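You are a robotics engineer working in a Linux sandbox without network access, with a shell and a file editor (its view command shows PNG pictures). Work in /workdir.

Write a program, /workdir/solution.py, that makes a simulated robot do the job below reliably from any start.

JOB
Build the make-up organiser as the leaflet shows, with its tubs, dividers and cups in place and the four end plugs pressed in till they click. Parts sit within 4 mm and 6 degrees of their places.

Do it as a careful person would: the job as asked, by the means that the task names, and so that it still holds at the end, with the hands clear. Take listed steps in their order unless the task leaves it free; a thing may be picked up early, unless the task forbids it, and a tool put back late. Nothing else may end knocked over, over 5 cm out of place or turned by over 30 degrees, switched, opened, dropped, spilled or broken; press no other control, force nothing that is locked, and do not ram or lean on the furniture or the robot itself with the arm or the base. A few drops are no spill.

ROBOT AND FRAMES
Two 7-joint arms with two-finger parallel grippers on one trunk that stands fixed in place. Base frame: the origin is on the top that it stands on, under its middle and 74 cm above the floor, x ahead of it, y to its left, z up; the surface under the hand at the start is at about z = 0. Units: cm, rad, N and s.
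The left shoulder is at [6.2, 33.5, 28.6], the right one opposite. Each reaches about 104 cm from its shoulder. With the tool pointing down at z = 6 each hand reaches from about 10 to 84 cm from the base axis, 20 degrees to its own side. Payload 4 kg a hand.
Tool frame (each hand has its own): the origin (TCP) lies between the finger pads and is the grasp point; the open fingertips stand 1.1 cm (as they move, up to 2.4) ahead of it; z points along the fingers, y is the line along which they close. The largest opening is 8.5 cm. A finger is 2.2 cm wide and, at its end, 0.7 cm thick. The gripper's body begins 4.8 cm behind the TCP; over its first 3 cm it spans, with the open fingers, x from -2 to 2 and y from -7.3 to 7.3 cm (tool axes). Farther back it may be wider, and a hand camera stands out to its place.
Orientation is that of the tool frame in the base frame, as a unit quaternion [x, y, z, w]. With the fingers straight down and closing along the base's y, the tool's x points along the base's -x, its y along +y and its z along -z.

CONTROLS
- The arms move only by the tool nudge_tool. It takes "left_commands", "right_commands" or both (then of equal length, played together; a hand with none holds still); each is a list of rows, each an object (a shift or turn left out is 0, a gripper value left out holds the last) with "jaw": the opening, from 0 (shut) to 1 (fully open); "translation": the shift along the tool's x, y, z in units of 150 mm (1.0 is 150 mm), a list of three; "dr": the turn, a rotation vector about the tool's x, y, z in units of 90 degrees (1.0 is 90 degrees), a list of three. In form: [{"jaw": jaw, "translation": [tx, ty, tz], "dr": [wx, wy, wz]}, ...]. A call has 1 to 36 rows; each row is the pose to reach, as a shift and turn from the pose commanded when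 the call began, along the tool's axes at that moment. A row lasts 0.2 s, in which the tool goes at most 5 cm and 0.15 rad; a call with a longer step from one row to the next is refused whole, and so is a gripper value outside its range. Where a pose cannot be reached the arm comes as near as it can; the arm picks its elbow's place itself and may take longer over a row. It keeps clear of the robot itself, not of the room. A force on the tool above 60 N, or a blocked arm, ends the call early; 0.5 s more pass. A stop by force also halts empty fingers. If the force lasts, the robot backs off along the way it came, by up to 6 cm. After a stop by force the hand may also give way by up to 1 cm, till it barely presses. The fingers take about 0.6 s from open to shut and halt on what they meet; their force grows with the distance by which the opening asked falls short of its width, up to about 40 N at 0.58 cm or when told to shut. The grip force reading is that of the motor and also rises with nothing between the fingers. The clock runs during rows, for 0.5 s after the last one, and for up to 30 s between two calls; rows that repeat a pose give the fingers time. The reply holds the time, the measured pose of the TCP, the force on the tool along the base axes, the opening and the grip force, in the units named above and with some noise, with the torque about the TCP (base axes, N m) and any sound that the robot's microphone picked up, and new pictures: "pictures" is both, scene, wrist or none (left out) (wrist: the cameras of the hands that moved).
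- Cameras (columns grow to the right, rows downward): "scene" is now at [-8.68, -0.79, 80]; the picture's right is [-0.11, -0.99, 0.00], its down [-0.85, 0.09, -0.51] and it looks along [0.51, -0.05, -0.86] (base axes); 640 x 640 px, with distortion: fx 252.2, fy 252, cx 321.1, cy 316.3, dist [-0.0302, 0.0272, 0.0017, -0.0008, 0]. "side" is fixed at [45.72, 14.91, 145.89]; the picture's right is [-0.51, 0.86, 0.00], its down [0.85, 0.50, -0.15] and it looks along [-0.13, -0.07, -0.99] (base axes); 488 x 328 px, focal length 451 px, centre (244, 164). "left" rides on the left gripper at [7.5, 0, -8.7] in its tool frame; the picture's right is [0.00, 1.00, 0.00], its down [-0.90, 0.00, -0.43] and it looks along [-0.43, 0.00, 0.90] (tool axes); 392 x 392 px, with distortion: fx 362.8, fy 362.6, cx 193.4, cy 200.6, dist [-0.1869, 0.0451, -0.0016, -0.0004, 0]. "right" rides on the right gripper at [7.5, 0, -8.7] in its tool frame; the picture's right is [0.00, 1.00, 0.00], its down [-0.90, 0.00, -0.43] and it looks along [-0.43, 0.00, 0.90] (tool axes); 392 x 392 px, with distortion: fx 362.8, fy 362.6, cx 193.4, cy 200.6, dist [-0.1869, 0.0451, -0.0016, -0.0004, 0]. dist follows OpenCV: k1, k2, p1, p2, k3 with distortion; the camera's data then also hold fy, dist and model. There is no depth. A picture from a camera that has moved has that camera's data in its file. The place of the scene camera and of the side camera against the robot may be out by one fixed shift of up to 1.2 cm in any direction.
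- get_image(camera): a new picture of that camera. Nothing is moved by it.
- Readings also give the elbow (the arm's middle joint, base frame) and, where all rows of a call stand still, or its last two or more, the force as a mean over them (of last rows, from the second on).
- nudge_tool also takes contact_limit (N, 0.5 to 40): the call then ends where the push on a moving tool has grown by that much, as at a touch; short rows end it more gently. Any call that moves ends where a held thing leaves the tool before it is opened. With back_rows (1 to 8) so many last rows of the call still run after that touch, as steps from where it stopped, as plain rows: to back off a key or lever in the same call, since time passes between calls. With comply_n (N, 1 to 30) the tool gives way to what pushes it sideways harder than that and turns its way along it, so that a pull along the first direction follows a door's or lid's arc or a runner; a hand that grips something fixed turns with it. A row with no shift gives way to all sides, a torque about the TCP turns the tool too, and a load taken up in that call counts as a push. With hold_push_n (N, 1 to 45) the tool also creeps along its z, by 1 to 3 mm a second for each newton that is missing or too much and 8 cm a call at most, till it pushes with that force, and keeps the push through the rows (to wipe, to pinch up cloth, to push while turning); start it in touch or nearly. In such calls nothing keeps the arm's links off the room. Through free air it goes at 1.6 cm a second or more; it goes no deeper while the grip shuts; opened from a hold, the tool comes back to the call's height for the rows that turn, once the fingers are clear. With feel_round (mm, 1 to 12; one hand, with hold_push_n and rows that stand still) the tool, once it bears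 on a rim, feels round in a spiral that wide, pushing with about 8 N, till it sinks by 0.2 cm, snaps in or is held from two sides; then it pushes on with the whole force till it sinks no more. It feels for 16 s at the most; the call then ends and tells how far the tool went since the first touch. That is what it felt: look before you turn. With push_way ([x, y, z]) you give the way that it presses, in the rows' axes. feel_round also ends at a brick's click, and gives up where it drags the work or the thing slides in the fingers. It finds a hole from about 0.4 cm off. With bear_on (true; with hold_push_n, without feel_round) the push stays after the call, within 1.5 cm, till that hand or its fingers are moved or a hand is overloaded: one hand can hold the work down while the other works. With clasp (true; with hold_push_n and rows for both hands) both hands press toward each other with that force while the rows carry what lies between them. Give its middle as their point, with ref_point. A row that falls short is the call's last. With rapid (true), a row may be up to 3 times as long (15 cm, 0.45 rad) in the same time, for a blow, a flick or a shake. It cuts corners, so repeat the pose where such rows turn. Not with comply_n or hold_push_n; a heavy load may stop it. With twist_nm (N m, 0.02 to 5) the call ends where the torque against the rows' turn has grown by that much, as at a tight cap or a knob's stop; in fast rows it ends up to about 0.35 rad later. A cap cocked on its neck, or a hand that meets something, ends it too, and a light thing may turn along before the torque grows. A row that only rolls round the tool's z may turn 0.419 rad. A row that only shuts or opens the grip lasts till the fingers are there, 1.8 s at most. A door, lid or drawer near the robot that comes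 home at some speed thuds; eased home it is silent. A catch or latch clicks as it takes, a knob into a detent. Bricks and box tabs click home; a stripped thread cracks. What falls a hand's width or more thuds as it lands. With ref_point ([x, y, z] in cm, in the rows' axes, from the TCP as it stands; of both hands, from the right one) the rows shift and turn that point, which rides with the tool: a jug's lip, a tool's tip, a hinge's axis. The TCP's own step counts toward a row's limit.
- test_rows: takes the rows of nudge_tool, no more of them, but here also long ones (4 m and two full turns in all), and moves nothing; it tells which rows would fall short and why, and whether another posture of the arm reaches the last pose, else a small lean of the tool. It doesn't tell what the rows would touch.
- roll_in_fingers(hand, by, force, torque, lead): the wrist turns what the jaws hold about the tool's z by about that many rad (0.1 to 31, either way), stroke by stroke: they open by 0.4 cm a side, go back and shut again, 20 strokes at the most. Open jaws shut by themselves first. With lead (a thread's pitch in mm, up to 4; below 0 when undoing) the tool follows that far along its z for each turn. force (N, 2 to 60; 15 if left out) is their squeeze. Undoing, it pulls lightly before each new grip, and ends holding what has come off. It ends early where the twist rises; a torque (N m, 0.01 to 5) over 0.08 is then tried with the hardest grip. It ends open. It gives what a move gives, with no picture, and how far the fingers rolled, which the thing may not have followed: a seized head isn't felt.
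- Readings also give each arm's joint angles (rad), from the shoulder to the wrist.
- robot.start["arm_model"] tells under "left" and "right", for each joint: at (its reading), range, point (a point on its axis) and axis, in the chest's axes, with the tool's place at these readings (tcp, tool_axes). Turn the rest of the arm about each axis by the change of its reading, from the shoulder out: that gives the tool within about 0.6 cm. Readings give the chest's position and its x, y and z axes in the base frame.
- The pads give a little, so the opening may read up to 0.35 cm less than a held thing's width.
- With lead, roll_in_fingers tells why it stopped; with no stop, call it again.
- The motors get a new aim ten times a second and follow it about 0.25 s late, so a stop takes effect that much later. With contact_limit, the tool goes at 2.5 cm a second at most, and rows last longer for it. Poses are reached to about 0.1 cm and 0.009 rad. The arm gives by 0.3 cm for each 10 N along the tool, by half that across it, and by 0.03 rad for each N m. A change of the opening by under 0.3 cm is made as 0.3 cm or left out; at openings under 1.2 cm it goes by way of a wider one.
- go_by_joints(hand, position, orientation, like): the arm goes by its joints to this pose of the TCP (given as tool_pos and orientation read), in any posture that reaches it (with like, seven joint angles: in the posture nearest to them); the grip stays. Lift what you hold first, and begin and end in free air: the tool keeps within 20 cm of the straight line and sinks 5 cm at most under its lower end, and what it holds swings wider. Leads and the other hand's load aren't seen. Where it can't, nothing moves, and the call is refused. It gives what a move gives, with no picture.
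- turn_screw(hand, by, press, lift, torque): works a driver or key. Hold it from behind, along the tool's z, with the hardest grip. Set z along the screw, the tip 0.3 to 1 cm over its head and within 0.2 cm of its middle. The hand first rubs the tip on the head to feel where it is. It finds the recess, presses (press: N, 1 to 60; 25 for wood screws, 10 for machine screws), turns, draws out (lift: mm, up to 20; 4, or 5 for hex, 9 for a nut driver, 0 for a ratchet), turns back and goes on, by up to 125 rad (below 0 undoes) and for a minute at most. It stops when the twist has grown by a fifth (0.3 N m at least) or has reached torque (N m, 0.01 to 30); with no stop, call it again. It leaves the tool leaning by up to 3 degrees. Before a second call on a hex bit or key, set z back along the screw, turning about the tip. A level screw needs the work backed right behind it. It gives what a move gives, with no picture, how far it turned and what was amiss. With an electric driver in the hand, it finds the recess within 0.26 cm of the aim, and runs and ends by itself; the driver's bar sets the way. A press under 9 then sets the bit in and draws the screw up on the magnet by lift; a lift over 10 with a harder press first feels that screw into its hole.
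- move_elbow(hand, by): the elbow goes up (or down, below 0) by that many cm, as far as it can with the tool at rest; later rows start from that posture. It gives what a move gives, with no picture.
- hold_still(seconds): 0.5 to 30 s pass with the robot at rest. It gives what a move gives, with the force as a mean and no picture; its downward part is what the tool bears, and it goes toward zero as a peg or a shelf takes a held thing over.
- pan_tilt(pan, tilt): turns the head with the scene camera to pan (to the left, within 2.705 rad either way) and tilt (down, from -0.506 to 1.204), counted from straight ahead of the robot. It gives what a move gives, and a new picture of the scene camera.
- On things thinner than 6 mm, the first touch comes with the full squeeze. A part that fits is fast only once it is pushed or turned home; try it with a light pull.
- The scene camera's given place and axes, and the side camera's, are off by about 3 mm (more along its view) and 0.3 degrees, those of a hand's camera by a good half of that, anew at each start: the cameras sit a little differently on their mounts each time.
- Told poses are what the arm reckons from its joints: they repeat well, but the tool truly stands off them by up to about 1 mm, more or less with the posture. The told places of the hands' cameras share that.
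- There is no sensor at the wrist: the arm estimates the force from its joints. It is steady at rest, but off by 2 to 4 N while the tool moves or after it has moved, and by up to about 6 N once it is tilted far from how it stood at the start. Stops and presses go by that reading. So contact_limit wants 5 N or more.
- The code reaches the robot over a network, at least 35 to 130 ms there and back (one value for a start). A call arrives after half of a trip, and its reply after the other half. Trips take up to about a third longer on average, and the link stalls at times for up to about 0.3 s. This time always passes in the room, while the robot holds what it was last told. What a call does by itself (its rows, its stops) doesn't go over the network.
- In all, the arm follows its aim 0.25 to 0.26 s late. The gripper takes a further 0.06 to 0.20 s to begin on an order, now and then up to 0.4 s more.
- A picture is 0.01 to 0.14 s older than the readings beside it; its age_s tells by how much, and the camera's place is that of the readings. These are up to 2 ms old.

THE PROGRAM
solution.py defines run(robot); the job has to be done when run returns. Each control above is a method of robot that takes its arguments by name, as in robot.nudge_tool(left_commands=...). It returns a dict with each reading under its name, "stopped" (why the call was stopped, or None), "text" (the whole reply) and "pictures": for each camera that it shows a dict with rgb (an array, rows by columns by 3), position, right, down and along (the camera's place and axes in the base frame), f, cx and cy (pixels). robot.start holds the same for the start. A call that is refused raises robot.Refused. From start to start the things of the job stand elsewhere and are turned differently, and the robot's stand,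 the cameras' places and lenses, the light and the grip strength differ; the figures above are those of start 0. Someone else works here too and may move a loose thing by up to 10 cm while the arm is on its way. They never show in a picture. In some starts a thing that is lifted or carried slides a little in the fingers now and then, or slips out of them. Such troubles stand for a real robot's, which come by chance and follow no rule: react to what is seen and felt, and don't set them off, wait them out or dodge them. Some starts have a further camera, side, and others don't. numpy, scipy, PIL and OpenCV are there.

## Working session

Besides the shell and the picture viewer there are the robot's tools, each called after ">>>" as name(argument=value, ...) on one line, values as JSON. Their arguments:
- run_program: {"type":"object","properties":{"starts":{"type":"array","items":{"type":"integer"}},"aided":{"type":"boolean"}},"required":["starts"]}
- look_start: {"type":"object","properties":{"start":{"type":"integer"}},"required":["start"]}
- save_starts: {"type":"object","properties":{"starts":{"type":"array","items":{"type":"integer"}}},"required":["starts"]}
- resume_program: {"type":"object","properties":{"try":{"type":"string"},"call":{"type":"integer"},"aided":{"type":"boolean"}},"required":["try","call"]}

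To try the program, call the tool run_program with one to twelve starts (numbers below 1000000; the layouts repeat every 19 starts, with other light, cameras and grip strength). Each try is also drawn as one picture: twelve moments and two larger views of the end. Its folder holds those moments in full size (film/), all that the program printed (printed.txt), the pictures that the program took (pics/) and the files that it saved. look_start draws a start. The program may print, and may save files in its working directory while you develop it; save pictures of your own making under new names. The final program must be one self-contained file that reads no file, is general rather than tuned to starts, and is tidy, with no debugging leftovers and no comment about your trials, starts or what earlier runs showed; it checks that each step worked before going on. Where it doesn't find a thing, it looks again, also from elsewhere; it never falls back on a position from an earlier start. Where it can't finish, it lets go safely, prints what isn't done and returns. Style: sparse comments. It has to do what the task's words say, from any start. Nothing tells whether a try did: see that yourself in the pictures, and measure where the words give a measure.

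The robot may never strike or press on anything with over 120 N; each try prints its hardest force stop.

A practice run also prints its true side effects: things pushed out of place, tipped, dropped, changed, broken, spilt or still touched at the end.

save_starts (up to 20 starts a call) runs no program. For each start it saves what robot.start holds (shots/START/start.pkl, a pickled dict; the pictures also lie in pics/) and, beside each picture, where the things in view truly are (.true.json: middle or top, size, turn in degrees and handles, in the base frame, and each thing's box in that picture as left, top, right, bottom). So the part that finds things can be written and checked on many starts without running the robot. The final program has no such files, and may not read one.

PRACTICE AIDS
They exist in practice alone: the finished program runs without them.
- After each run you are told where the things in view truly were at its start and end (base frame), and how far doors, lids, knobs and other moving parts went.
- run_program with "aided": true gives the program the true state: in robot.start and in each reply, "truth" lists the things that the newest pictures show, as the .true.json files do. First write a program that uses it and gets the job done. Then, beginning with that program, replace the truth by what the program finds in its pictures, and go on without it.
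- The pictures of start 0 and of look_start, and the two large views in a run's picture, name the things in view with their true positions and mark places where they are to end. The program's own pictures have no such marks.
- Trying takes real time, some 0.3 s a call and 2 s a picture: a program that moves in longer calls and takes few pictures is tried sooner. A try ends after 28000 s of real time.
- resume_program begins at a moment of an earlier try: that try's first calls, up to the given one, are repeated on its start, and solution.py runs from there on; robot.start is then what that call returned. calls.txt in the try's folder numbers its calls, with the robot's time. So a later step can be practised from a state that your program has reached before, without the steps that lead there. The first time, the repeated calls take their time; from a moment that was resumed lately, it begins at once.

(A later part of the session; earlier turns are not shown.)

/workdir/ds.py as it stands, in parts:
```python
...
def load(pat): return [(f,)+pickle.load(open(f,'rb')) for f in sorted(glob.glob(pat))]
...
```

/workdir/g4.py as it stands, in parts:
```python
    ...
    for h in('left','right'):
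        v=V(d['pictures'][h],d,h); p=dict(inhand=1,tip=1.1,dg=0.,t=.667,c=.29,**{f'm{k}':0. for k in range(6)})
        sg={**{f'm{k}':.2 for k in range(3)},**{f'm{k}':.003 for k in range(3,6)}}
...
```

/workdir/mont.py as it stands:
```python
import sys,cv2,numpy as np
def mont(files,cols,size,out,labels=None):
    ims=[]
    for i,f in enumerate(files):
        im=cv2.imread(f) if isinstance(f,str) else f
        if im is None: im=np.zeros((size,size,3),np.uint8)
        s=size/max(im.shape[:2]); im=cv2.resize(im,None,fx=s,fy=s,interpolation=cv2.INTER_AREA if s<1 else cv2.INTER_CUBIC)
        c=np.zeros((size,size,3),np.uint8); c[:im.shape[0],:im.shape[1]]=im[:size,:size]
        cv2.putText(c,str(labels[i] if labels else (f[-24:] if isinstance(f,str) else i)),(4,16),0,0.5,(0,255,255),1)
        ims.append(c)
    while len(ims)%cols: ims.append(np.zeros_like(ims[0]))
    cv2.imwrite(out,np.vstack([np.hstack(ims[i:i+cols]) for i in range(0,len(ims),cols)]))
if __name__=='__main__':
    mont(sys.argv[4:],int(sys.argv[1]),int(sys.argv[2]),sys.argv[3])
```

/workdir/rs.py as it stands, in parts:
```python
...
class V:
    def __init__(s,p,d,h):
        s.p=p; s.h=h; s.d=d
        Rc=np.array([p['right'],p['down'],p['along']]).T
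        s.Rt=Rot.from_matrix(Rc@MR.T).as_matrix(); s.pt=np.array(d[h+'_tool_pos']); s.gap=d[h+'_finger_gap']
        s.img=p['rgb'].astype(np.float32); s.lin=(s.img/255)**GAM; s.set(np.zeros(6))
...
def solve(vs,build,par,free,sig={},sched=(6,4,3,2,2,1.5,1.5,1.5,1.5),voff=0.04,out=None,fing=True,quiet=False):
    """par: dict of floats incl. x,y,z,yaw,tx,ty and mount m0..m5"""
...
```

```bash
mkdir -p /workdir/src; cd /workdir; cat > src/a_geom.py <<'EOF'
"""Builds the make-up organiser with two arms, guided by the cameras on their hands."""
from itertools import product

import cv2
import numpy as np
from scipy.spatial.transform import Rotation

DEG = np.pi / 180
SIGNS = (1, -1)


# ---------------------------------------------------------------- poses (4 x 4 matrices, cm)

def pose(shift=(0, 0, 0), turn=(0, 0, 0)):
    T = np.eye(4)
    T[:3, :3] = cv2.Rodrigues(np.array(turn, float))[0]
    T[:3, 3] = shift
    return T


def spin(angle):
    return pose(turn=(0, 0, angle))


def lean(angle):
    return pose(turn=(0, angle, 0))


def raised(T, by):
    return pose((0, 0, by)) @ T


def inverse(T):
    return np.linalg.inv(T)


def apply(T, points):
    return np.asarray(points, float) @ T[:3, :3].T + T[:3, 3]


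def turn_of(T):
    return Rotation.from_matrix(T[:3, :3]).as_rotvec()


def distance(A, B):
    return np.linalg.norm(A[:3, 3] - B[:3, 3])


def ramp(value, low, high):
    return np.clip((value - low) / (high - low), 0, 1)


DOWN = lean(np.pi)


# ---------------------------------------------------------------- shapes

class Shape:
    """A rigid thing as the edges that a camera sees and the solids that hide or obstruct."""

    def __init__(self, paint=None):
        self.paint = paint
        self.points, self.tangents = np.zeros((0, 3)), np.zeros((0, 3))
        self.boxes, self.tubes, self.hulls = [], [], []

    def _add(self, points, tangents):
        self.points = np.vstack([self.points, points])
        self.tangents = np.vstack([self.tangents, tangents])

    def line(self, a, b, pitch=0.6):
        a, b = np.array(a, float), np.array(b, float)
        length = np.linalg.norm(b - a)
        n = int(np.ceil(length / pitch))
        self._add(a + np.outer((np.arange(n) + 0.5) / n, b - a), np.tile((b - a) / length, (n, 1)))

    def ring(self, x, y, r, z, n=24):
        a = np.arange(n) * 2 * np.pi / n
        self._add(np.c_[x + r * np.cos(a), y + r * np.sin(a), np.full(n, z)], np.c_[-np.sin(a), np.cos(a), 0 * a])

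    def rect(self, x, y, half_x, half_y, z, corner=0.0):
        for s in SIGNS:
            self.line((x - half_x + corner, y + s * half_y, z), (x + half_x - corner, y + s * half_y, z))
            self.line((x + s * half_x, y - half_y + corner, z), (x + s * half_x, y + half_y - corner, z))

    def box(self, xs, ys, zs):
        self.boxes.append([min(xs), min(ys), min(zs), max(xs), max(ys), max(zs)])
        self.hulls.append(np.array(list(product(xs, ys, zs)), float))

    def tube(self, x, y, bore, r, z0, z1):
        self.tubes.append([x, y, bore, r, z0, z1])
        around = np.arange(12) * np.pi / 6
        self.hulls.append(np.array([(x + r * np.cos(a), y + r * np.sin(a), z) for a in around for z in (z0, z1)]))

    @property
    def corners(self):
        return np.vstack(self.hulls)

    @property
    def middle(self):
        return (self.corners.min(0) + self.corners.max(0)) / 2

    def edges(self, eye):
        """The fixed edges plus the outlines of the round solids as seen from the eye."""
        points, tangents = [self.points], [self.tangents]
        for x, y, _, r, z0, z1 in self.tubes:
            n = max(3, int((z1 - z0) / 0.5))
            z = z0 + (np.arange(n) + 0.5) / n * (z1 - z0)
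            toward = np.arctan2(eye[1] - y, eye[0] - x)
            half = np.arccos(min(1, r / np.hypot(eye[0] - x, eye[1] - y)))
            for a in (toward + half, toward - half):
                points.append(np.c_[np.full(n, x + r * np.cos(a)), np.full(n, y + r * np.sin(a)), z])
                tangents.append(np.tile((0, 0, 1.0), (n, 1)))
        return np.vstack(points), np.vstack(tangents)

    def hides(self, points, eye, grow):
        """Which points are hidden from the eye by the solids, these grown by a margin."""
        ray = eye - points
        ray[abs(ray) < 1e-9] = 1e-9
        hidden = np.zeros(len(points), bool)
        if self.boxes:
            boxes = np.array(self.boxes)
            a = (boxes[:, :3] - grow - points[:, None]) / ray[:, None]
            b = (boxes[:, 3:] + grow - points[:, None]) / ray[:, None]
            enter, leave = np.minimum(a, b).max(2), np.maximum(a, b).min(2)
            hidden |= ((leave > np.maximum(enter, 0)) & (enter < 1)).any(1)
        if self.tubes:
            x, y, bore, r, z0, z1 = np.array(self.tubes).T
            a, b = (z0 - grow - points[:, 2:]) / ray[:, 2:], (z1 + grow - points[:, 2:]) / ray[:, 2:]
            enter, leave = np.maximum(np.minimum(a, b), 0), np.minimum(np.maximum(a, b), 1)
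            origin = (points[:, :1] - x) + 1j * (points[:, 1:2] - y)
            along = ray[:, :1] + 1j * ray[:, 1:2]
            nearest = np.clip(-(origin / along).real, enter, np.maximum(enter, leave))
            farthest = np.maximum(abs(origin + enter * along), abs(origin + leave * along))
            hidden |= ((leave > enter) & (abs(origin + nearest * along) < r + grow) & (farthest > bore - grow)).any(1)
        return hidden


SOCKETS = [(a * 9.8, b * 5.3) for a, b in product(SIGNS, SIGNS)]


def add_sockets(shape, z0, z1):
    for x, y in SOCKETS:
        shape.tube(x, y, 0.8, 1.25, z0, z1)
        shape.ring(x, y, 0.8, z1)
        shape.ring(x, y, 1.25, z1)


def make_base():
    shape = Shape("black")
    shape.box((-11, 11), (-6.5, 6.5), (0, 0.8))
    shape.rect(0, 0, 11, 6.5, 0.8, 0.3)
    shape.rect(0, 0, 11, 6.5, 0, 0.3)
    add_sockets(shape, 0.8, 2.6)
    for s in SIGNS:
        shape.rect(s * 4.07, 0, 3.75, 4.58, 1.0)
    return shape


def make_shelf(ringed):
    shape = Shape("black")
    shape.box((-11, 11), (-6.5, 6.5), (1.4, 1.8))
    shape.rect(0, 0, 11, 6.5, 1.4, 0.3)
    add_sockets(shape, 0, 3.4)
    for x, y in SOCKETS:
        shape.ring(x, y, 1.25, 0)
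    for s in SIGNS:
        shape.box((-8.62, 8.62), (s * 6.2, s * 6.5), (1.8, 3.4))
        shape.box((s * 10.7, s * 11), (-4.12, 4.12), (1.8, 3.4))
        for inset, z in ((0, 3.4), (0.3, 3.4), (0.3, 1.8)):
            shape.line((-8.62, s * (6.5 - inset), z), (8.62, s * (6.5 - inset), z))
            shape.line((s * (11 - inset), -4.12, z), (s * (11 - inset), 4.12, z))
        if ringed:
            shape.tube(s * 4.2, 0, 2.66, 2.94, 1.8, 2.6)
            for r, z in product((2.66, 2.94), (1.8, 2.6)):
                shape.ring(s * 4.2, 0, r, z, 32)
            continue
        for end, flank in product(SIGNS, SIGNS):
            xs = (s * 3.4 + flank * 0.27, s * 3.4 + flank * 0.56)
            shape.box(xs, (end * 5.43, end * 6.2), (1.8, 3.4))
            shape.line((xs[0], end * 5.43, 3.4), (xs[1], end * 5.43, 3.4))
            for x in xs:
                shape.line((x, end * 5.5, 3.4), (x, end * 6.15, 3.4), 0.22)
                shape.line((x, end * 5.43, 2.0), (x, end * 5.43, 3.3), 0.45)
    return shape


def make_post():
    shape = Shape("gold")
    shape.tube(0, 0, 0, 0.8, 0.15, 8.35)
    for r, z in ((0.645, 0), (0.8, 0.15), (0.8, 8.35), (0.645, 8.5)):
        shape.ring(0, 0, r, z)
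    return shape


def make_plug():
    shape = Shape("gold")
    shape.tube(0, 0, 0, 0.78, 0.05, 1.2)
    shape.tube(0, 0, 0, 1.25, 1.2, 2.2)
    shape.box((-0.66, 0.66), (-0.66, 0.66), (2.2, 2.5))
    for r, z in ((0.78, 0.05), (1.25, 1.2), (1.25, 2.2), (0.95, 2.5)):
        shape.ring(0, 0, r, z, 32)
    return shape


def make_cup():
    shape = Shape("pink")
    shape.tube(0, 0, 2.23, 2.5, 0.35, 6)
    shape.tube(0, 0, 0, 2.5, 0, 0.35)
    for r, z in ((2.5, 0), (2.23, 0.35), (2.23, 6), (2.5, 6)):
        shape.ring(0, 0, r, z, 40)
    return shape


def make_tub():
    shape = Shape("pink")
    shape.box((-3.55, 3.55), (-4.44, 4.44), (0, 0.3))
    for s in SIGNS:
        shape.box((s * 3.3, s * 3.55), (-4.44, 4.44), (0, 4))
        shape.box((-3.55, 3.55), (s * 4.19, s * 4.44), (0, 4))
    for inset, z in ((0, 0), (0.25, 0.3), (0, 4), (0.25, 4)):
        shape.rect(0, 0, 3.55 - inset, 4.44 - inset, z, 0.8)
    return shape


def make_divider():
    shape = Shape("pink")
    shape.box((-0.18, 0.18), (-6, 6), (0, 4.2))
    for s, z in product(SIGNS, (0, 4.2)):
        shape.line((s * 0.18, -5.9, z), (s * 0.18, 5.9, z))
        shape.line((-0.15, s * 6, z), (0.15, s * 6, z), 0.1)
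    for a, b in product(SIGNS, SIGNS):
        shape.line((a * 0.18, b * 6, 0.2), (a * 0.18, b * 6, 4.0), 0.5)
    return shape


SHAPES = {"base": make_base(), "grooved shelf": make_shelf(False), "ringed shelf": make_shelf(True),
          "post": make_post(), "plug": make_plug(), "cup": make_cup(), "tub": make_tub(), "divider": make_divider()}


def fingertip(gap):
    """How far the fingertips stand ahead of the tool's origin."""
    return np.sqrt(5.7 ** 2 - (gap / 2 - 0.55) ** 2) - 3.28


def make_hand(gap):
    shape, tip, half = Shape(), fingertip(gap), gap / 2
    for s in SIGNS:
        shape.box((-1.1, 1.1), (s * half, s * (half + 0.7)), (tip - 3.75, tip))
        for back, out, wide in ((1.2, 1.35, 0.9), (2.5, 1.9, 1.2), (3.8, 3.0, 1.8)):
            shape.box((-wide, wide), (s * (half + 0.3), s * (half + out)), (tip - back - 3, tip - back))
    shape.box((-2, 2), (-5.6 - 0.2 * gap, 5.6 + 0.2 * gap), (-9, min(-4.8, tip - 6.5)))
    return shape
EOF
cat > src/b_vision.py <<'EOF'


# ---------------------------------------------------------------- pictures

MOUNT = pose((7.5, 0, -8.73), (0, -25.5 * DEG, 0)) @ spin(np.pi / 2)
WOOD = np.array([0.22, 0.37])


class Camera:
    """What is learnt about a hand's camera: its true seat on the hand and its colour cast."""

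    def __init__(self):
        self.mount = MOUNT
        self.cast = np.zeros(2)

    def seat_by_fingers(self, view):
        fingers, tip = Shape(), fingertip(view.gap)
        for s in SIGNS:
            y = s * view.gap / 2
            fingers.line((-0.8, y, tip), (0.8, y, tip), 0.13)
            fingers.line((-1.1, y, tip - 0.4), (-1.1, y, tip - 3.3), 0.24)
            fingers.line((1.1, y + s * 0.645, tip - 0.45), (1.1, y + s * 0.645, tip - 1), 0.14)
            fingers.line((1.1, y + s * 0.15, tip - 0.37), (1.1, y + s * 0.5, tip - 0.37), 0.04)
        found, _ = fit(fingers, view.tool, [view], (0.45, 0.45, 0.45, 0.002, 0.002, 0.002), (0, 1, 2),
                       frame=view.tool @ MOUNT, cover=None)
        return inverse(found) @ view.tool @ self.mount

    def calibrate(self, views):
        seats = [self.seat_by_fingers(view) for view in views]
        self.mount = pose(np.median([seat[:3, 3] for seat in seats], 0)) @ pose(turn=turn_of(MOUNT))
        chroma = np.vstack([view.chroma()[:240:4, ::4].reshape(-1, 2) for view in views])
        wood = WOOD
        for radius in (0.2, 0.15, 0.1, 0.1):
            wood = np.median(chroma[np.linalg.norm(chroma - wood, axis=1) < radius], 0)
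        self.cast = wood - WOOD


class View:
    """One picture of a hand's camera."""

    def __init__(self, reply, hand, camera):
        self.data = data = reply["pictures"][hand]
        self.camera, self.gap = camera, reply[hand + "_finger_gap"]
        axes = np.array([data["right"], data["down"], data["along"]]).T
        self.tool = pose(reply[hand + "_tool_pos"], Rotation.from_matrix(axes @ MOUNT[:3, :3].T).as_rotvec())
        self.rgb = data["rgb"].astype(np.float32)
        self.hand = make_hand(self.gap)
        self.grain = self._edge_directions()
        self._paints = None

    @property
    def eye(self):
        return (self.tool @ self.camera.mount)[:3, 3]

    def project(self, points):
        local = apply(inverse(self.tool @ self.camera.mount), points)
        depth = np.maximum(local[..., 2], 0.1)
        x, y = np.clip(local[..., 0] / depth, -1, 1), np.clip(local[..., 1] / depth, -1, 1)
        k1, k2, p1, p2, _ = self.data.get("dist", (0,) * 5)
        r2 = x * x + y * y
        radial = 1 + k1 * r2 + k2 * r2 * r2
        u = self.data["f"] * (x * radial + 2 * p1 * x * y + p2 * (r2 + 2 * x * x))
        v = self.data.get("fy", self.data["f"]) * (y * radial + p1 * (r2 + 2 * y * y) + 2 * p2 * x * y)
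        return np.stack([u + self.data["cx"], v + self.data["cy"]], -1)

    def shows(self, points, cover):
        """Which points lie in the picture, hidden neither by the hand nor by the (shape, pose) pairs of cover."""
        pixels = self.project(points)
        seen = ((pixels > 4) & (pixels < np.array(self.rgb.shape[1::-1]) - 5)).all(1)
        for shape, T in [] if cover is None else [(self.hand, self.tool), *cover]:
            back = inverse(T)
            seen[seen] = ~shape.hides(apply(back, points[seen]), apply(back, self.eye), 0.06)
        return seen

    def _edge_directions(self):
        """Per pixel, twice the angle of the edge's normal as a complex number; 1 long at a clear edge."""
        soft = cv2.GaussianBlur(16 * np.sqrt(self.rgb), None, 0.8)
        slope = (cv2.Sobel(soft, -1, 1, 0) + 1j * cv2.Sobel(soft, -1, 0, 1)) / 8
        field = (slope ** 2).sum(2) / ((abs(slope) ** 2).sum(2) + 16)
        return cv2.GaussianBlur(field.real, None, 0.8) + 1j * cv2.GaussianBlur(field.imag, None, 0.8)

    def chroma(self):
        return -np.diff(np.log(cv2.GaussianBlur(self.rgb, None, 0.8) + 8))

    def paint(self, name):
        """Per pixel, how much it looks like that material."""
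        if self._paints is None:
            red, yellow = np.moveaxis(self.chroma() - self.camera.cast, 2, 0)
            light = cv2.GaussianBlur(self.rgb.mean(2), None, 0.8)
            bright = np.percentile(light, 85)
            around = cv2.morphologyEx(light, cv2.MORPH_OPEN, cv2.getStructuringElement(cv2.MORPH_ELLIPSE, (27, 27)))
            gold = ramp(yellow - 0.5 * red, 0.45, 0.65) * ramp(light / bright, 0.15, 0.3)
            near_gold = cv2.GaussianBlur(gold, None, 6)
            glare = ramp(light - around, 20, 45) * ramp(light / bright, 1.0, 1.1) * ramp(near_gold, 0.002, 0.02)
            paints = {"gold": np.maximum(gold, glare),
                      "pink": ramp(red - yellow, 0.12, 0.25) * ramp(yellow, -0.36, -0.22) * ramp(red, 0.14, 0.24),
                      "black": ramp(light / bright, 0.8, 0.62) * ramp(np.hypot(red - 0.03, yellow - 0.05), 0.32, 0.2),
                      "wood": ramp(yellow, 0.22, 0.3) * ramp(yellow - red, -0.05, 0.05) * (1 - gold)}
            self._paints = {key: value.astype(np.float32) for key, value in paints.items()}
        return self._paints[name]

    def nearest_edges(self, pixels, normals, reach):
        """Offset along each normal to the best edge within reach (px), and that edge's clearness."""
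        steps = np.arange(-np.ceil(reach) - 1, np.ceil(reach) + 1.1, 0.5)
        profile = 0
        for aside in (-1, 0, 1):
            at = pixels[:, None] + steps[:, None] * normals[:, None] + aside * (normals[:, ::-1] * (1, -1))[:, None]
            profile = profile + cv2.remap(self.rgb, at.astype(np.float32), None, cv2.INTER_CUBIC,
                                          borderMode=cv2.BORDER_REPLICATE) / 3
        slope = np.linalg.norm(profile[:, 2:] - profile[:, :-2], axis=2)
        before, here, after = slope[:, :-2], slope[:, 1:-1], slope[:, 2:]
        steps = steps[2:-2]
        merit = ((here >= before) & (here > after)) * np.minimum(here, 25) ** 0.7 * np.exp(-1.4 * (steps / reach) ** 2)
        best = np.arange(len(pixels)), merit.argmax(1)
        between = (before - after)[best] / np.minimum((before - 2 * here + after)[best], -1e-9)
        return steps[best[1]] + 0.25 * np.clip(between, -1, 1), (merit[best] > 0) * ramp(here[best], 2, 12)


def sample(image, pixels):
    column = np.clip(np.rint(pixels[..., 0]).astype(int), 0, image.shape[1] - 1)
    return image[np.clip(np.rint(pixels[..., 1]).astype(int), 0, image.shape[0] - 1), column]


def outline(shape, T, view, cover, frame):
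    """The visible edge points of a shape: their pixels, normals and how the pixels move with the pose."""
    eye = apply(inverse(T), view.eye)
    points, tangents = shape.edges(eye)
    free = ~shape.hides(points, eye, -0.02)
    points, tangents = apply(T, points[free]), tangents[free] @ T[:3, :3].T
    pixels = view.project(points)
    along = view.project(points + 0.01 * tangents) - pixels
    length = np.linalg.norm(along, axis=1)
    keep = view.shows(points, cover) & (length > 0.02)
    points, pixels = points[keep], pixels[keep]
    normals = along[keep, ::-1] * (1, -1) / length[keep, None]
    moves = [points + 1e-3 * axis for axis in frame[:3, :3].T]
    moves += [points + 1e-3 * np.cross(axis, points - frame[:3, 3]) for axis in frame[:3, :3].T]
    return pixels, normals, np.moveaxis(view.project(np.array(moves)) - pixels, 0, 2) / 1e-3


def grid_search(outlines, spread, axes):
    """The change of pose along the given axes that lays the most edge points on edges."""
    axes, ranges = list(axes), []
    for axis in axes:
        speed = max(np.percentile(np.linalg.norm(slopes[..., axis], axis=1), 80) for _, (_, _, slopes) in outlines)
        n = int(np.clip(spread[axis] * speed / 1.7, 1, 11 if len(axes) > 2 else 24))
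        ranges.append(np.linspace(-spread[axis], spread[axis], 2 * n + 1))
    trials = np.array(list(product(*ranges)), np.float32)
    merit = 0
    thin = 1 + sum(len(pixels) for _, (pixels, _, _) in outlines) // 260
    for view, parts in outlines:
        pixels, normals, slopes = (part[::thin] for part in parts)
        moved = pixels.astype(np.float32) + np.tensordot(trials, slopes[..., axes].astype(np.float32), (1, 2))
        merit = merit + (sample(view.grain, moved) @ (normals[:, 0] - 1j * normals[:, 1]) ** 2).real
    change = np.zeros(6)
    change[axes] = trials[np.argmax(merit * (1 - 0.04 * ((trials / spread[axes]) ** 2).sum(1)))]
    return change


def fit(shape, guess, views, spread, search=(), frame=None, cover=()):
    """Fits a shape's edges to the pictures; returns its pose and the share of edges that were found.

    spread is the doubt in the guess: three shifts and three turns along the axes of frame."""
    spread = np.array(spread, float)
    frame = pose(apply(guess, shape.middle)) if frame is None else frame

    def changed(change):
        return frame @ pose(change[:3], change[3:]) @ inverse(frame) @ guess

    def outlines(change):
        found = [(view, outline(shape, changed(change), view, cover, frame)) for view in views]
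        return [(view, parts) for view, parts in found if len(parts[0]) >= 8]

    change = np.zeros(6)
    if search and outlines(change):
        change = grid_search(outlines(change), spread, search)
    for reach in (3, 2, 1.5, 1.5):
        rows, misses, weights = [], [], []
        for view, (pixels, normals, slopes) in outlines(change):
            miss, clearness = view.nearest_edges(pixels, normals, reach)
            rows.append(np.einsum("ni,nik->nk", normals, slopes))
            misses.append(miss)
            weights.append(clearness * min(2, 80 / len(miss)))
        if not rows:
            return guess, 0.0
        rows, misses, weights = np.vstack(rows), np.concatenate(misses), np.concatenate(weights)
        step = np.zeros(6)
        for _ in range(5):
            weighted = rows.T * weights / (1 + ((misses - rows @ step) / (0.3 * reach)) ** 2)
            step = np.linalg.solve(weighted @ rows + np.diag(spread ** -2), weighted @ misses - change / spread ** 2)
        change += step
    agreement = [(sample(view.grain, pixels) * (normals[:, 0] - 1j * normals[:, 1]) ** 2).real
                 for view, (pixels, normals, _) in outlines(change)]
    return changed(change), np.concatenate(agreement).mean() if agreement else 0.0


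def painted(shape, T, views, cover=()):
    """The share of a shape's picture that has its colour."""
    points = apply(T, shape.middle + 0.75 * (shape.points - shape.middle))
    values = np.concatenate([sample(view.paint(shape.paint), view.project(points[view.shows(points, cover)]))
                             for view in views])
    return values.mean() if len(values) else 0.0
EOF
cat > dev.py <<'EOF'
import glob,pickle,sys,time,json,re
exec(''.join(open(f).read() for f in sorted(glob.glob('/workdir/src/*.py'))))
from mont import mont
np.set_printoptions(precision=2,suppress=True,linewidth=200)
def rdir(s): return 'runs/005_start0' if s==0 else ('runs/006_start%d'%s if s<10 else 'runs/007_start%d'%s)
def loadviews(pat,cams=None):
    cams=cams or {'left':Camera(),'right':Camera()}; vs=[]
    for f in sorted(glob.glob(pat)):
        p,d,h=pickle.load(open(f,'rb'))[:3]; v=View({**d,'pictures':{h:p}},h,cams[h]); v.name=h; vs.append(v)
    return vs,cams
def survey(s):
    vs,cams=loadviews(rdir(s)+'/x*.pkl')
    for h in cams: cams[h].calibrate([v for v in vs if v.name==h])
    return vs,cams
def draw(v,items,Z=2,gamma=.7):
    im=cv2.resize((255*(v.rgb[...,::-1]/255)**gamma).astype(np.uint8),None,fx=Z,fy=Z,interpolation=cv2.INTER_CUBIC)
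    for k,(sh,T) in enumerate(items):
        px,n,_=outline(sh,T,v,[c for j,c in enumerate(items) if j!=k],np.eye(4))
        for a in px: cv2.circle(im,tuple(np.round((a+.5)*Z-.5).astype(int)),1,(0,255,0),-1)
    return im
EOF
python3 - <<'EOF'
from dev import *
ims=[]
for s in range(19):
    t=time.time(); vs,cams=loadviews(rdir(s)+'/x*.pkl')
    o=''
    for h in cams:
        V=[v for v in vs if v.name==h]
        S=np.array([cams[h].seat_by_fingers(v)[:3,3]-MOUNT[:3,3] for v in V]); cams[h].calibrate(V)
        o+=f'{np.median(S,0)} sd{S.std(0)} cast {cams[h].cast} | '
    print(s,o,'%.1f'%(time.time()-t))
    if s in(0,3,6,7,9,10,12,13,15,18):
        v=vs[5 if s%2 else 11]; ims+=[v.rgb[...,::-1].astype(np.uint8),(255*np.dstack([v.paint('black'),v.paint('gold'),v.paint('pink')])+60*v.paint('wood')[...,None]).clip(0,255).astype(np.uint8)]
mont(ims,6,330,'v/a.png')
EOF
```

```text
0 [ 0.12 -0.01 -0.08] sd[0. 0. 0.] cast [-0.02 -0.08] | [-0.13 -0.02 -0.04] sd[0.   0.   0.01] cast [-0.03 -0.08] |  0.4
1 [-0.27 -0.18 -0.05] sd[0.   0.   0.01] cast [-0.08 -0.15] | [-0.18  0.03  0.24] sd[0. 0. 0.] cast [-0.08 -0.14] |  0.4
2 [-0.34 -0.07  0.12] sd[0.   0.   0.01] cast [ 0.01 -0.03] | [ 0.08 -0.05 -0.43] sd[0. 0. 0.] cast [ 0.01 -0.08] |  0.4
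3 [-0.05  0.03 -0.2 ] sd[0. 0. 0.] cast [-0.05 -0.09] | [-0.03 -0.07  0.07] sd[0. 0. 0.] cast [-0.06 -0.1 ] |  0.4
4 [-0.    0.15  0.13] sd[0. 0. 0.] cast [-0.02 -0.1 ] | [-0.02 -0.11 -0.01] sd[0.   0.   0.01] cast [-0.08 -0.11] |  0.4
5 [-0.    0.21 -0.1 ] sd[0. 0. 0.] cast [-0.03 -0.12] | [ 0.16  0.01 -0.01] sd[0.   0.   0.01] cast [-0.04 -0.13] |  0.4
6 [-0.18  0.11  0.07] sd[0. 0. 0.] cast [-0.04 -0.07] | [ 0.09  0.08 -0.23] sd[0. 0. 0.] cast [-0.04 -0.07] |  0.4
7 [-0.23 -0.02  0.06] sd[0. 0. 0.] cast [-0.03 -0.1 ] | [-0.13 -0.07  0.05] sd[0.   0.   0.01] cast [-0.08 -0.14] |  0.4
8 [-0.07 -0.06 -0.08] sd[0.   0.   0.01] cast [-0.05 -0.09] | [-0.07 -0.06 -0.13] sd[0.   0.   0.01] cast [-0.08 -0.11] |  0.4
9 [-0.06  0.04 -0.02] sd[0.   0.   0.01] cast [-0.1  -0.16] | [ 0.02  0.09 -0.  ] sd[0. 0. 0.] cast [-0.09 -0.14] |  0.4
10 [-0.05  0.16  0.02] sd[0.   0.   0.01] cast [-0.08 -0.11] | [-0.23 -0.13 -0.05] sd[0.   0.   0.01] cast [-0.04 -0.09] |  0.4
11 [-0.02 -0.26 -0.08] sd[0.   0.   0.01] cast [-0.01 -0.03] | [-0.03  0.01 -0.29] sd[0. 0. 0.] cast [-0.05 -0.07] |  0.4
12 [-0.12 -0.11 -0.04] sd[0. 0. 0.] cast [-0.   -0.05] | [-0.17 -0.06 -0.04] sd[0. 0. 0.] cast [-0.03 -0.06] |  0.4
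13 [ 0.    0.17 -0.31] sd[0.01 0.   0.01] cast [-0.04 -0.05] | [-0.22  0.01 -0.03] sd[0.   0.   0.01] cast [-0.03 -0.07] |  0.4
14 [-0.17 -0.01  0.12] sd[0. 0. 0.] cast [-0.08 -0.11] | [-0.15  0.16  0.08] sd[0.   0.   0.01] cast [-0.07 -0.11] |  0.4
15 [-0.07  0.01 -0.05] sd[0.   0.   0.01] cast [-0.04 -0.09] | [-0.27 -0.    0.09] sd[0. 0. 0.] cast [-0.05 -0.08] |  0.4
16 [ 0.04  0.11 -0.41] sd[0. 0. 0.] cast [-0.03 -0.04] | [-0.12 -0.19 -0.13] sd[0. 0. 0.] cast [-0.07 -0.1 ] |  0.4
17 [ 0.06  0.12 -0.15] sd[0. 0. 0.] cast [-0.05 -0.11] | [ 0.2   0.04 -0.03] sd[0. 0. 0.] cast [-0.02 -0.08] |  0.4
18 [0.16 0.02 0.02] sd[0.   0.   0.01] cast [-0.03 -0.05] | [ 0.16  0.1  -0.35] sd[0.   0.   0.01] cast [-0.04 -0.05] |  0.4
```

View /workdir/v/a.png

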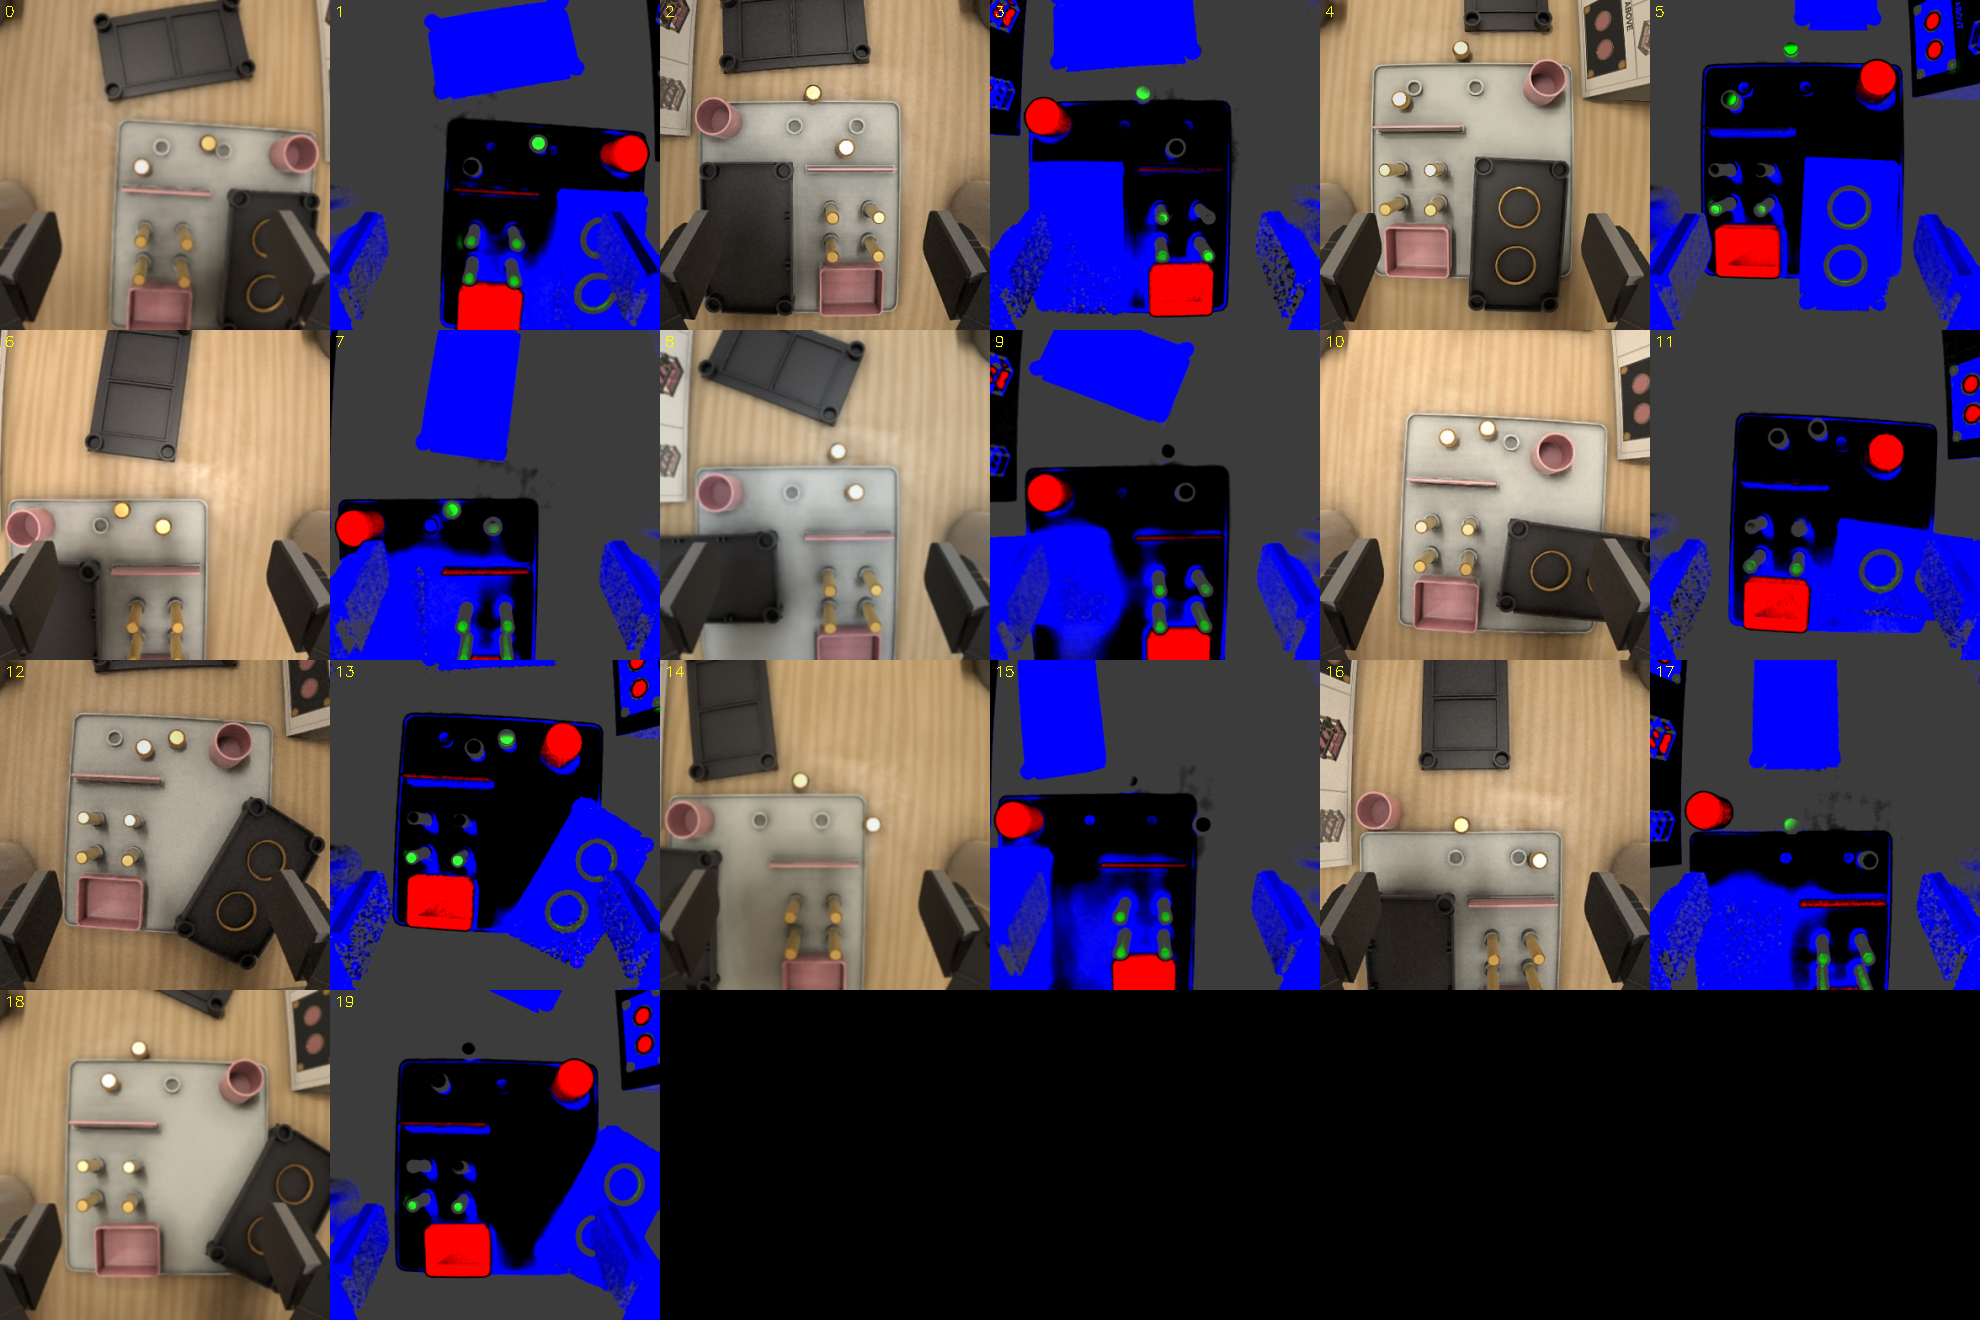

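```bash
cd /workdir; cat >> dev.py <<'EOF'
NM={'rack base':'base','grooved shelf':'grooved shelf','ringed shelf':'ringed shelf','rack post':'post','little tub':'tub','brush cup':'cup','shelf divider':'divider'}
def truth(s):
    out=[]
    for t in json.load(open(f'shots/{s}/pics/000_scene.true.json'))['things'] if not os.path.exists(rdir(s)+'/start.pkl') else pickle.load(open(rdir(s)+'/start.pkl','rb'))['truth']:
        if t['name'] in NM: out.append((NM[t['name']],pose(np.array(t['centre'])-[0,0,t['size'][2]/2],(0,0,t['yaw']*DEG))))
    return out
import os
EOF
python3 - <<'EOF'
from dev import *
import collections
D=collections.defaultdict(list); rng=np.random.default_rng(0)
for s in range(19):
    vs,cams=survey(s); tr=truth(s); cov=[(SHAPES[k],T) for k,T in tr]
    for v in vs:
        ch=v.chroma()-v.camera.cast; L=cv2.GaussianBlur(v.rgb.mean(2),None,.8); br=np.percentile(L,85); F=np.dstack([ch,L/br])
        def add(n,P,skip=None):
            m=v.shows(P,[c for j,c in enumerate(cov) if j!=skip]); D[n].append(sample(F,v.project(P[m])))
        for j,(k,T) in enumerate(tr):
            u=rng.uniform(-1,1,(40,3))
            if k=='post':
                add('posttop',apply(T,u*[.3,.3,0]+[0,0,8.5]),j); add('postside',apply(T,u*[.3,.3,2]+[0,0,5]),j)
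                add('tray',apply(T,u*[.3,.5,0]+[2.4,2.8,0]))
            if k=='divider': add('div',apply(T,u*[.05,5,0]+[0,0,4.1]),j); add('tray',apply(T,u*[1,5,0]+[3,0,0.1]))
            if k=='tub': add('tub',apply(T,u*[3,4,0]+[0,0,4]),j)
            if k=='cup': add('cup',apply(T,u*[1.5,1.5,0]+[0,0,6]),j)
            if k=='base': add('base',apply(T,u*[10,6,0]+[0,0,.8]),j); add('wood',u*[3,40,0]+[9,0,0])
            if k=='grooved shelf': add('shelf',apply(T,u*[10,6,0]+[0,0,1.8]),j)
im=np.zeros((800,1600,3),np.uint8)
col=dict(posttop=(0,255,255),postside=(0,160,0),tray=(255,255,255),div=(255,0,255),tub=(0,0,255),cup=(100,100,255),base=(255,100,0),shelf=(255,200,100),wood=(50,120,180))
for k,x in D.items():
    x=np.vstack(x); print(k,len(x),*[np.percentile(x[:,i],[2,15,50,85,98]) for i in range(3)])
    for p in x[rng.integers(len(x),size=2500)]:
        cv2.circle(im,(int(200+p[0]*700),int(600-p[1]*450)),1,col[k],-1); cv2.circle(im,(int(820+p[2]*500),int(600-p[1]*450)),1,col[k],-1)
for a in np.arange(-.2,.9,.2): cv2.putText(im,'%.1f'%a,(int(200+a*700),790),0,.5,(255,255,255))
for a in np.arange(0,1.5,.2): cv2.putText(im,'%.1f'%a,(int(820+a*500),790),0,.5,(255,255,255))
for a in np.arange(-.4,1.3,.2): cv2.putText(im,'%.1f'%a,(0,int(600-a*450)),0,.5,(255,255,255))
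cv2.imwrite('v/a.png',im)
EOF
```

```text
base 4398 [0.07 0.08 0.09 0.1  0.13] [0.11 0.12 0.13 0.15 0.17] [0.19 0.32 0.41 0.53 0.61]
wood 1805 [0.19 0.21 0.22 0.23 0.28] [0.28 0.34 0.37 0.39 0.44] [0.4  0.62 0.94 1.   1.05]
shelf 2586 [0.07 0.09 0.1  0.13 0.16] [0.11 0.12 0.14 0.17 0.22] [0.13 0.21 0.33 0.48 0.66]
posttop 19151 [0.01 0.04 0.08 0.28 0.31] [0.06 0.1  0.41 0.71 0.75] [0.72 0.86 1.3  1.51 1.66]
postside 21635 [0.03 0.13 0.25 0.29 0.35] [0.1  0.37 0.58 0.65 0.71] [0.54 0.62 0.69 1.12 1.49]
tray 27735 [0.07 0.07 0.08 0.09 0.13] [0.14 0.15 0.16 0.18 0.22] [0.57 0.81 0.97 1.08 1.18]
tub 3903 [0.27 0.31 0.39 0.5  0.61] [0.09 0.1  0.11 0.13 0.15] [0.28 0.44 0.74 0.97 1.1 ]
cup 7108 [0.25 0.35 0.49 0.54 0.59] [0.08 0.09 0.11 0.13 0.16] [0.17 0.3  0.42 0.59 0.76]
div 2794 [0.16 0.26 0.3  0.33 0.36] [0.1  0.12 0.13 0.14 0.16] [0.73 0.88 0.99 1.09 1.18]
```

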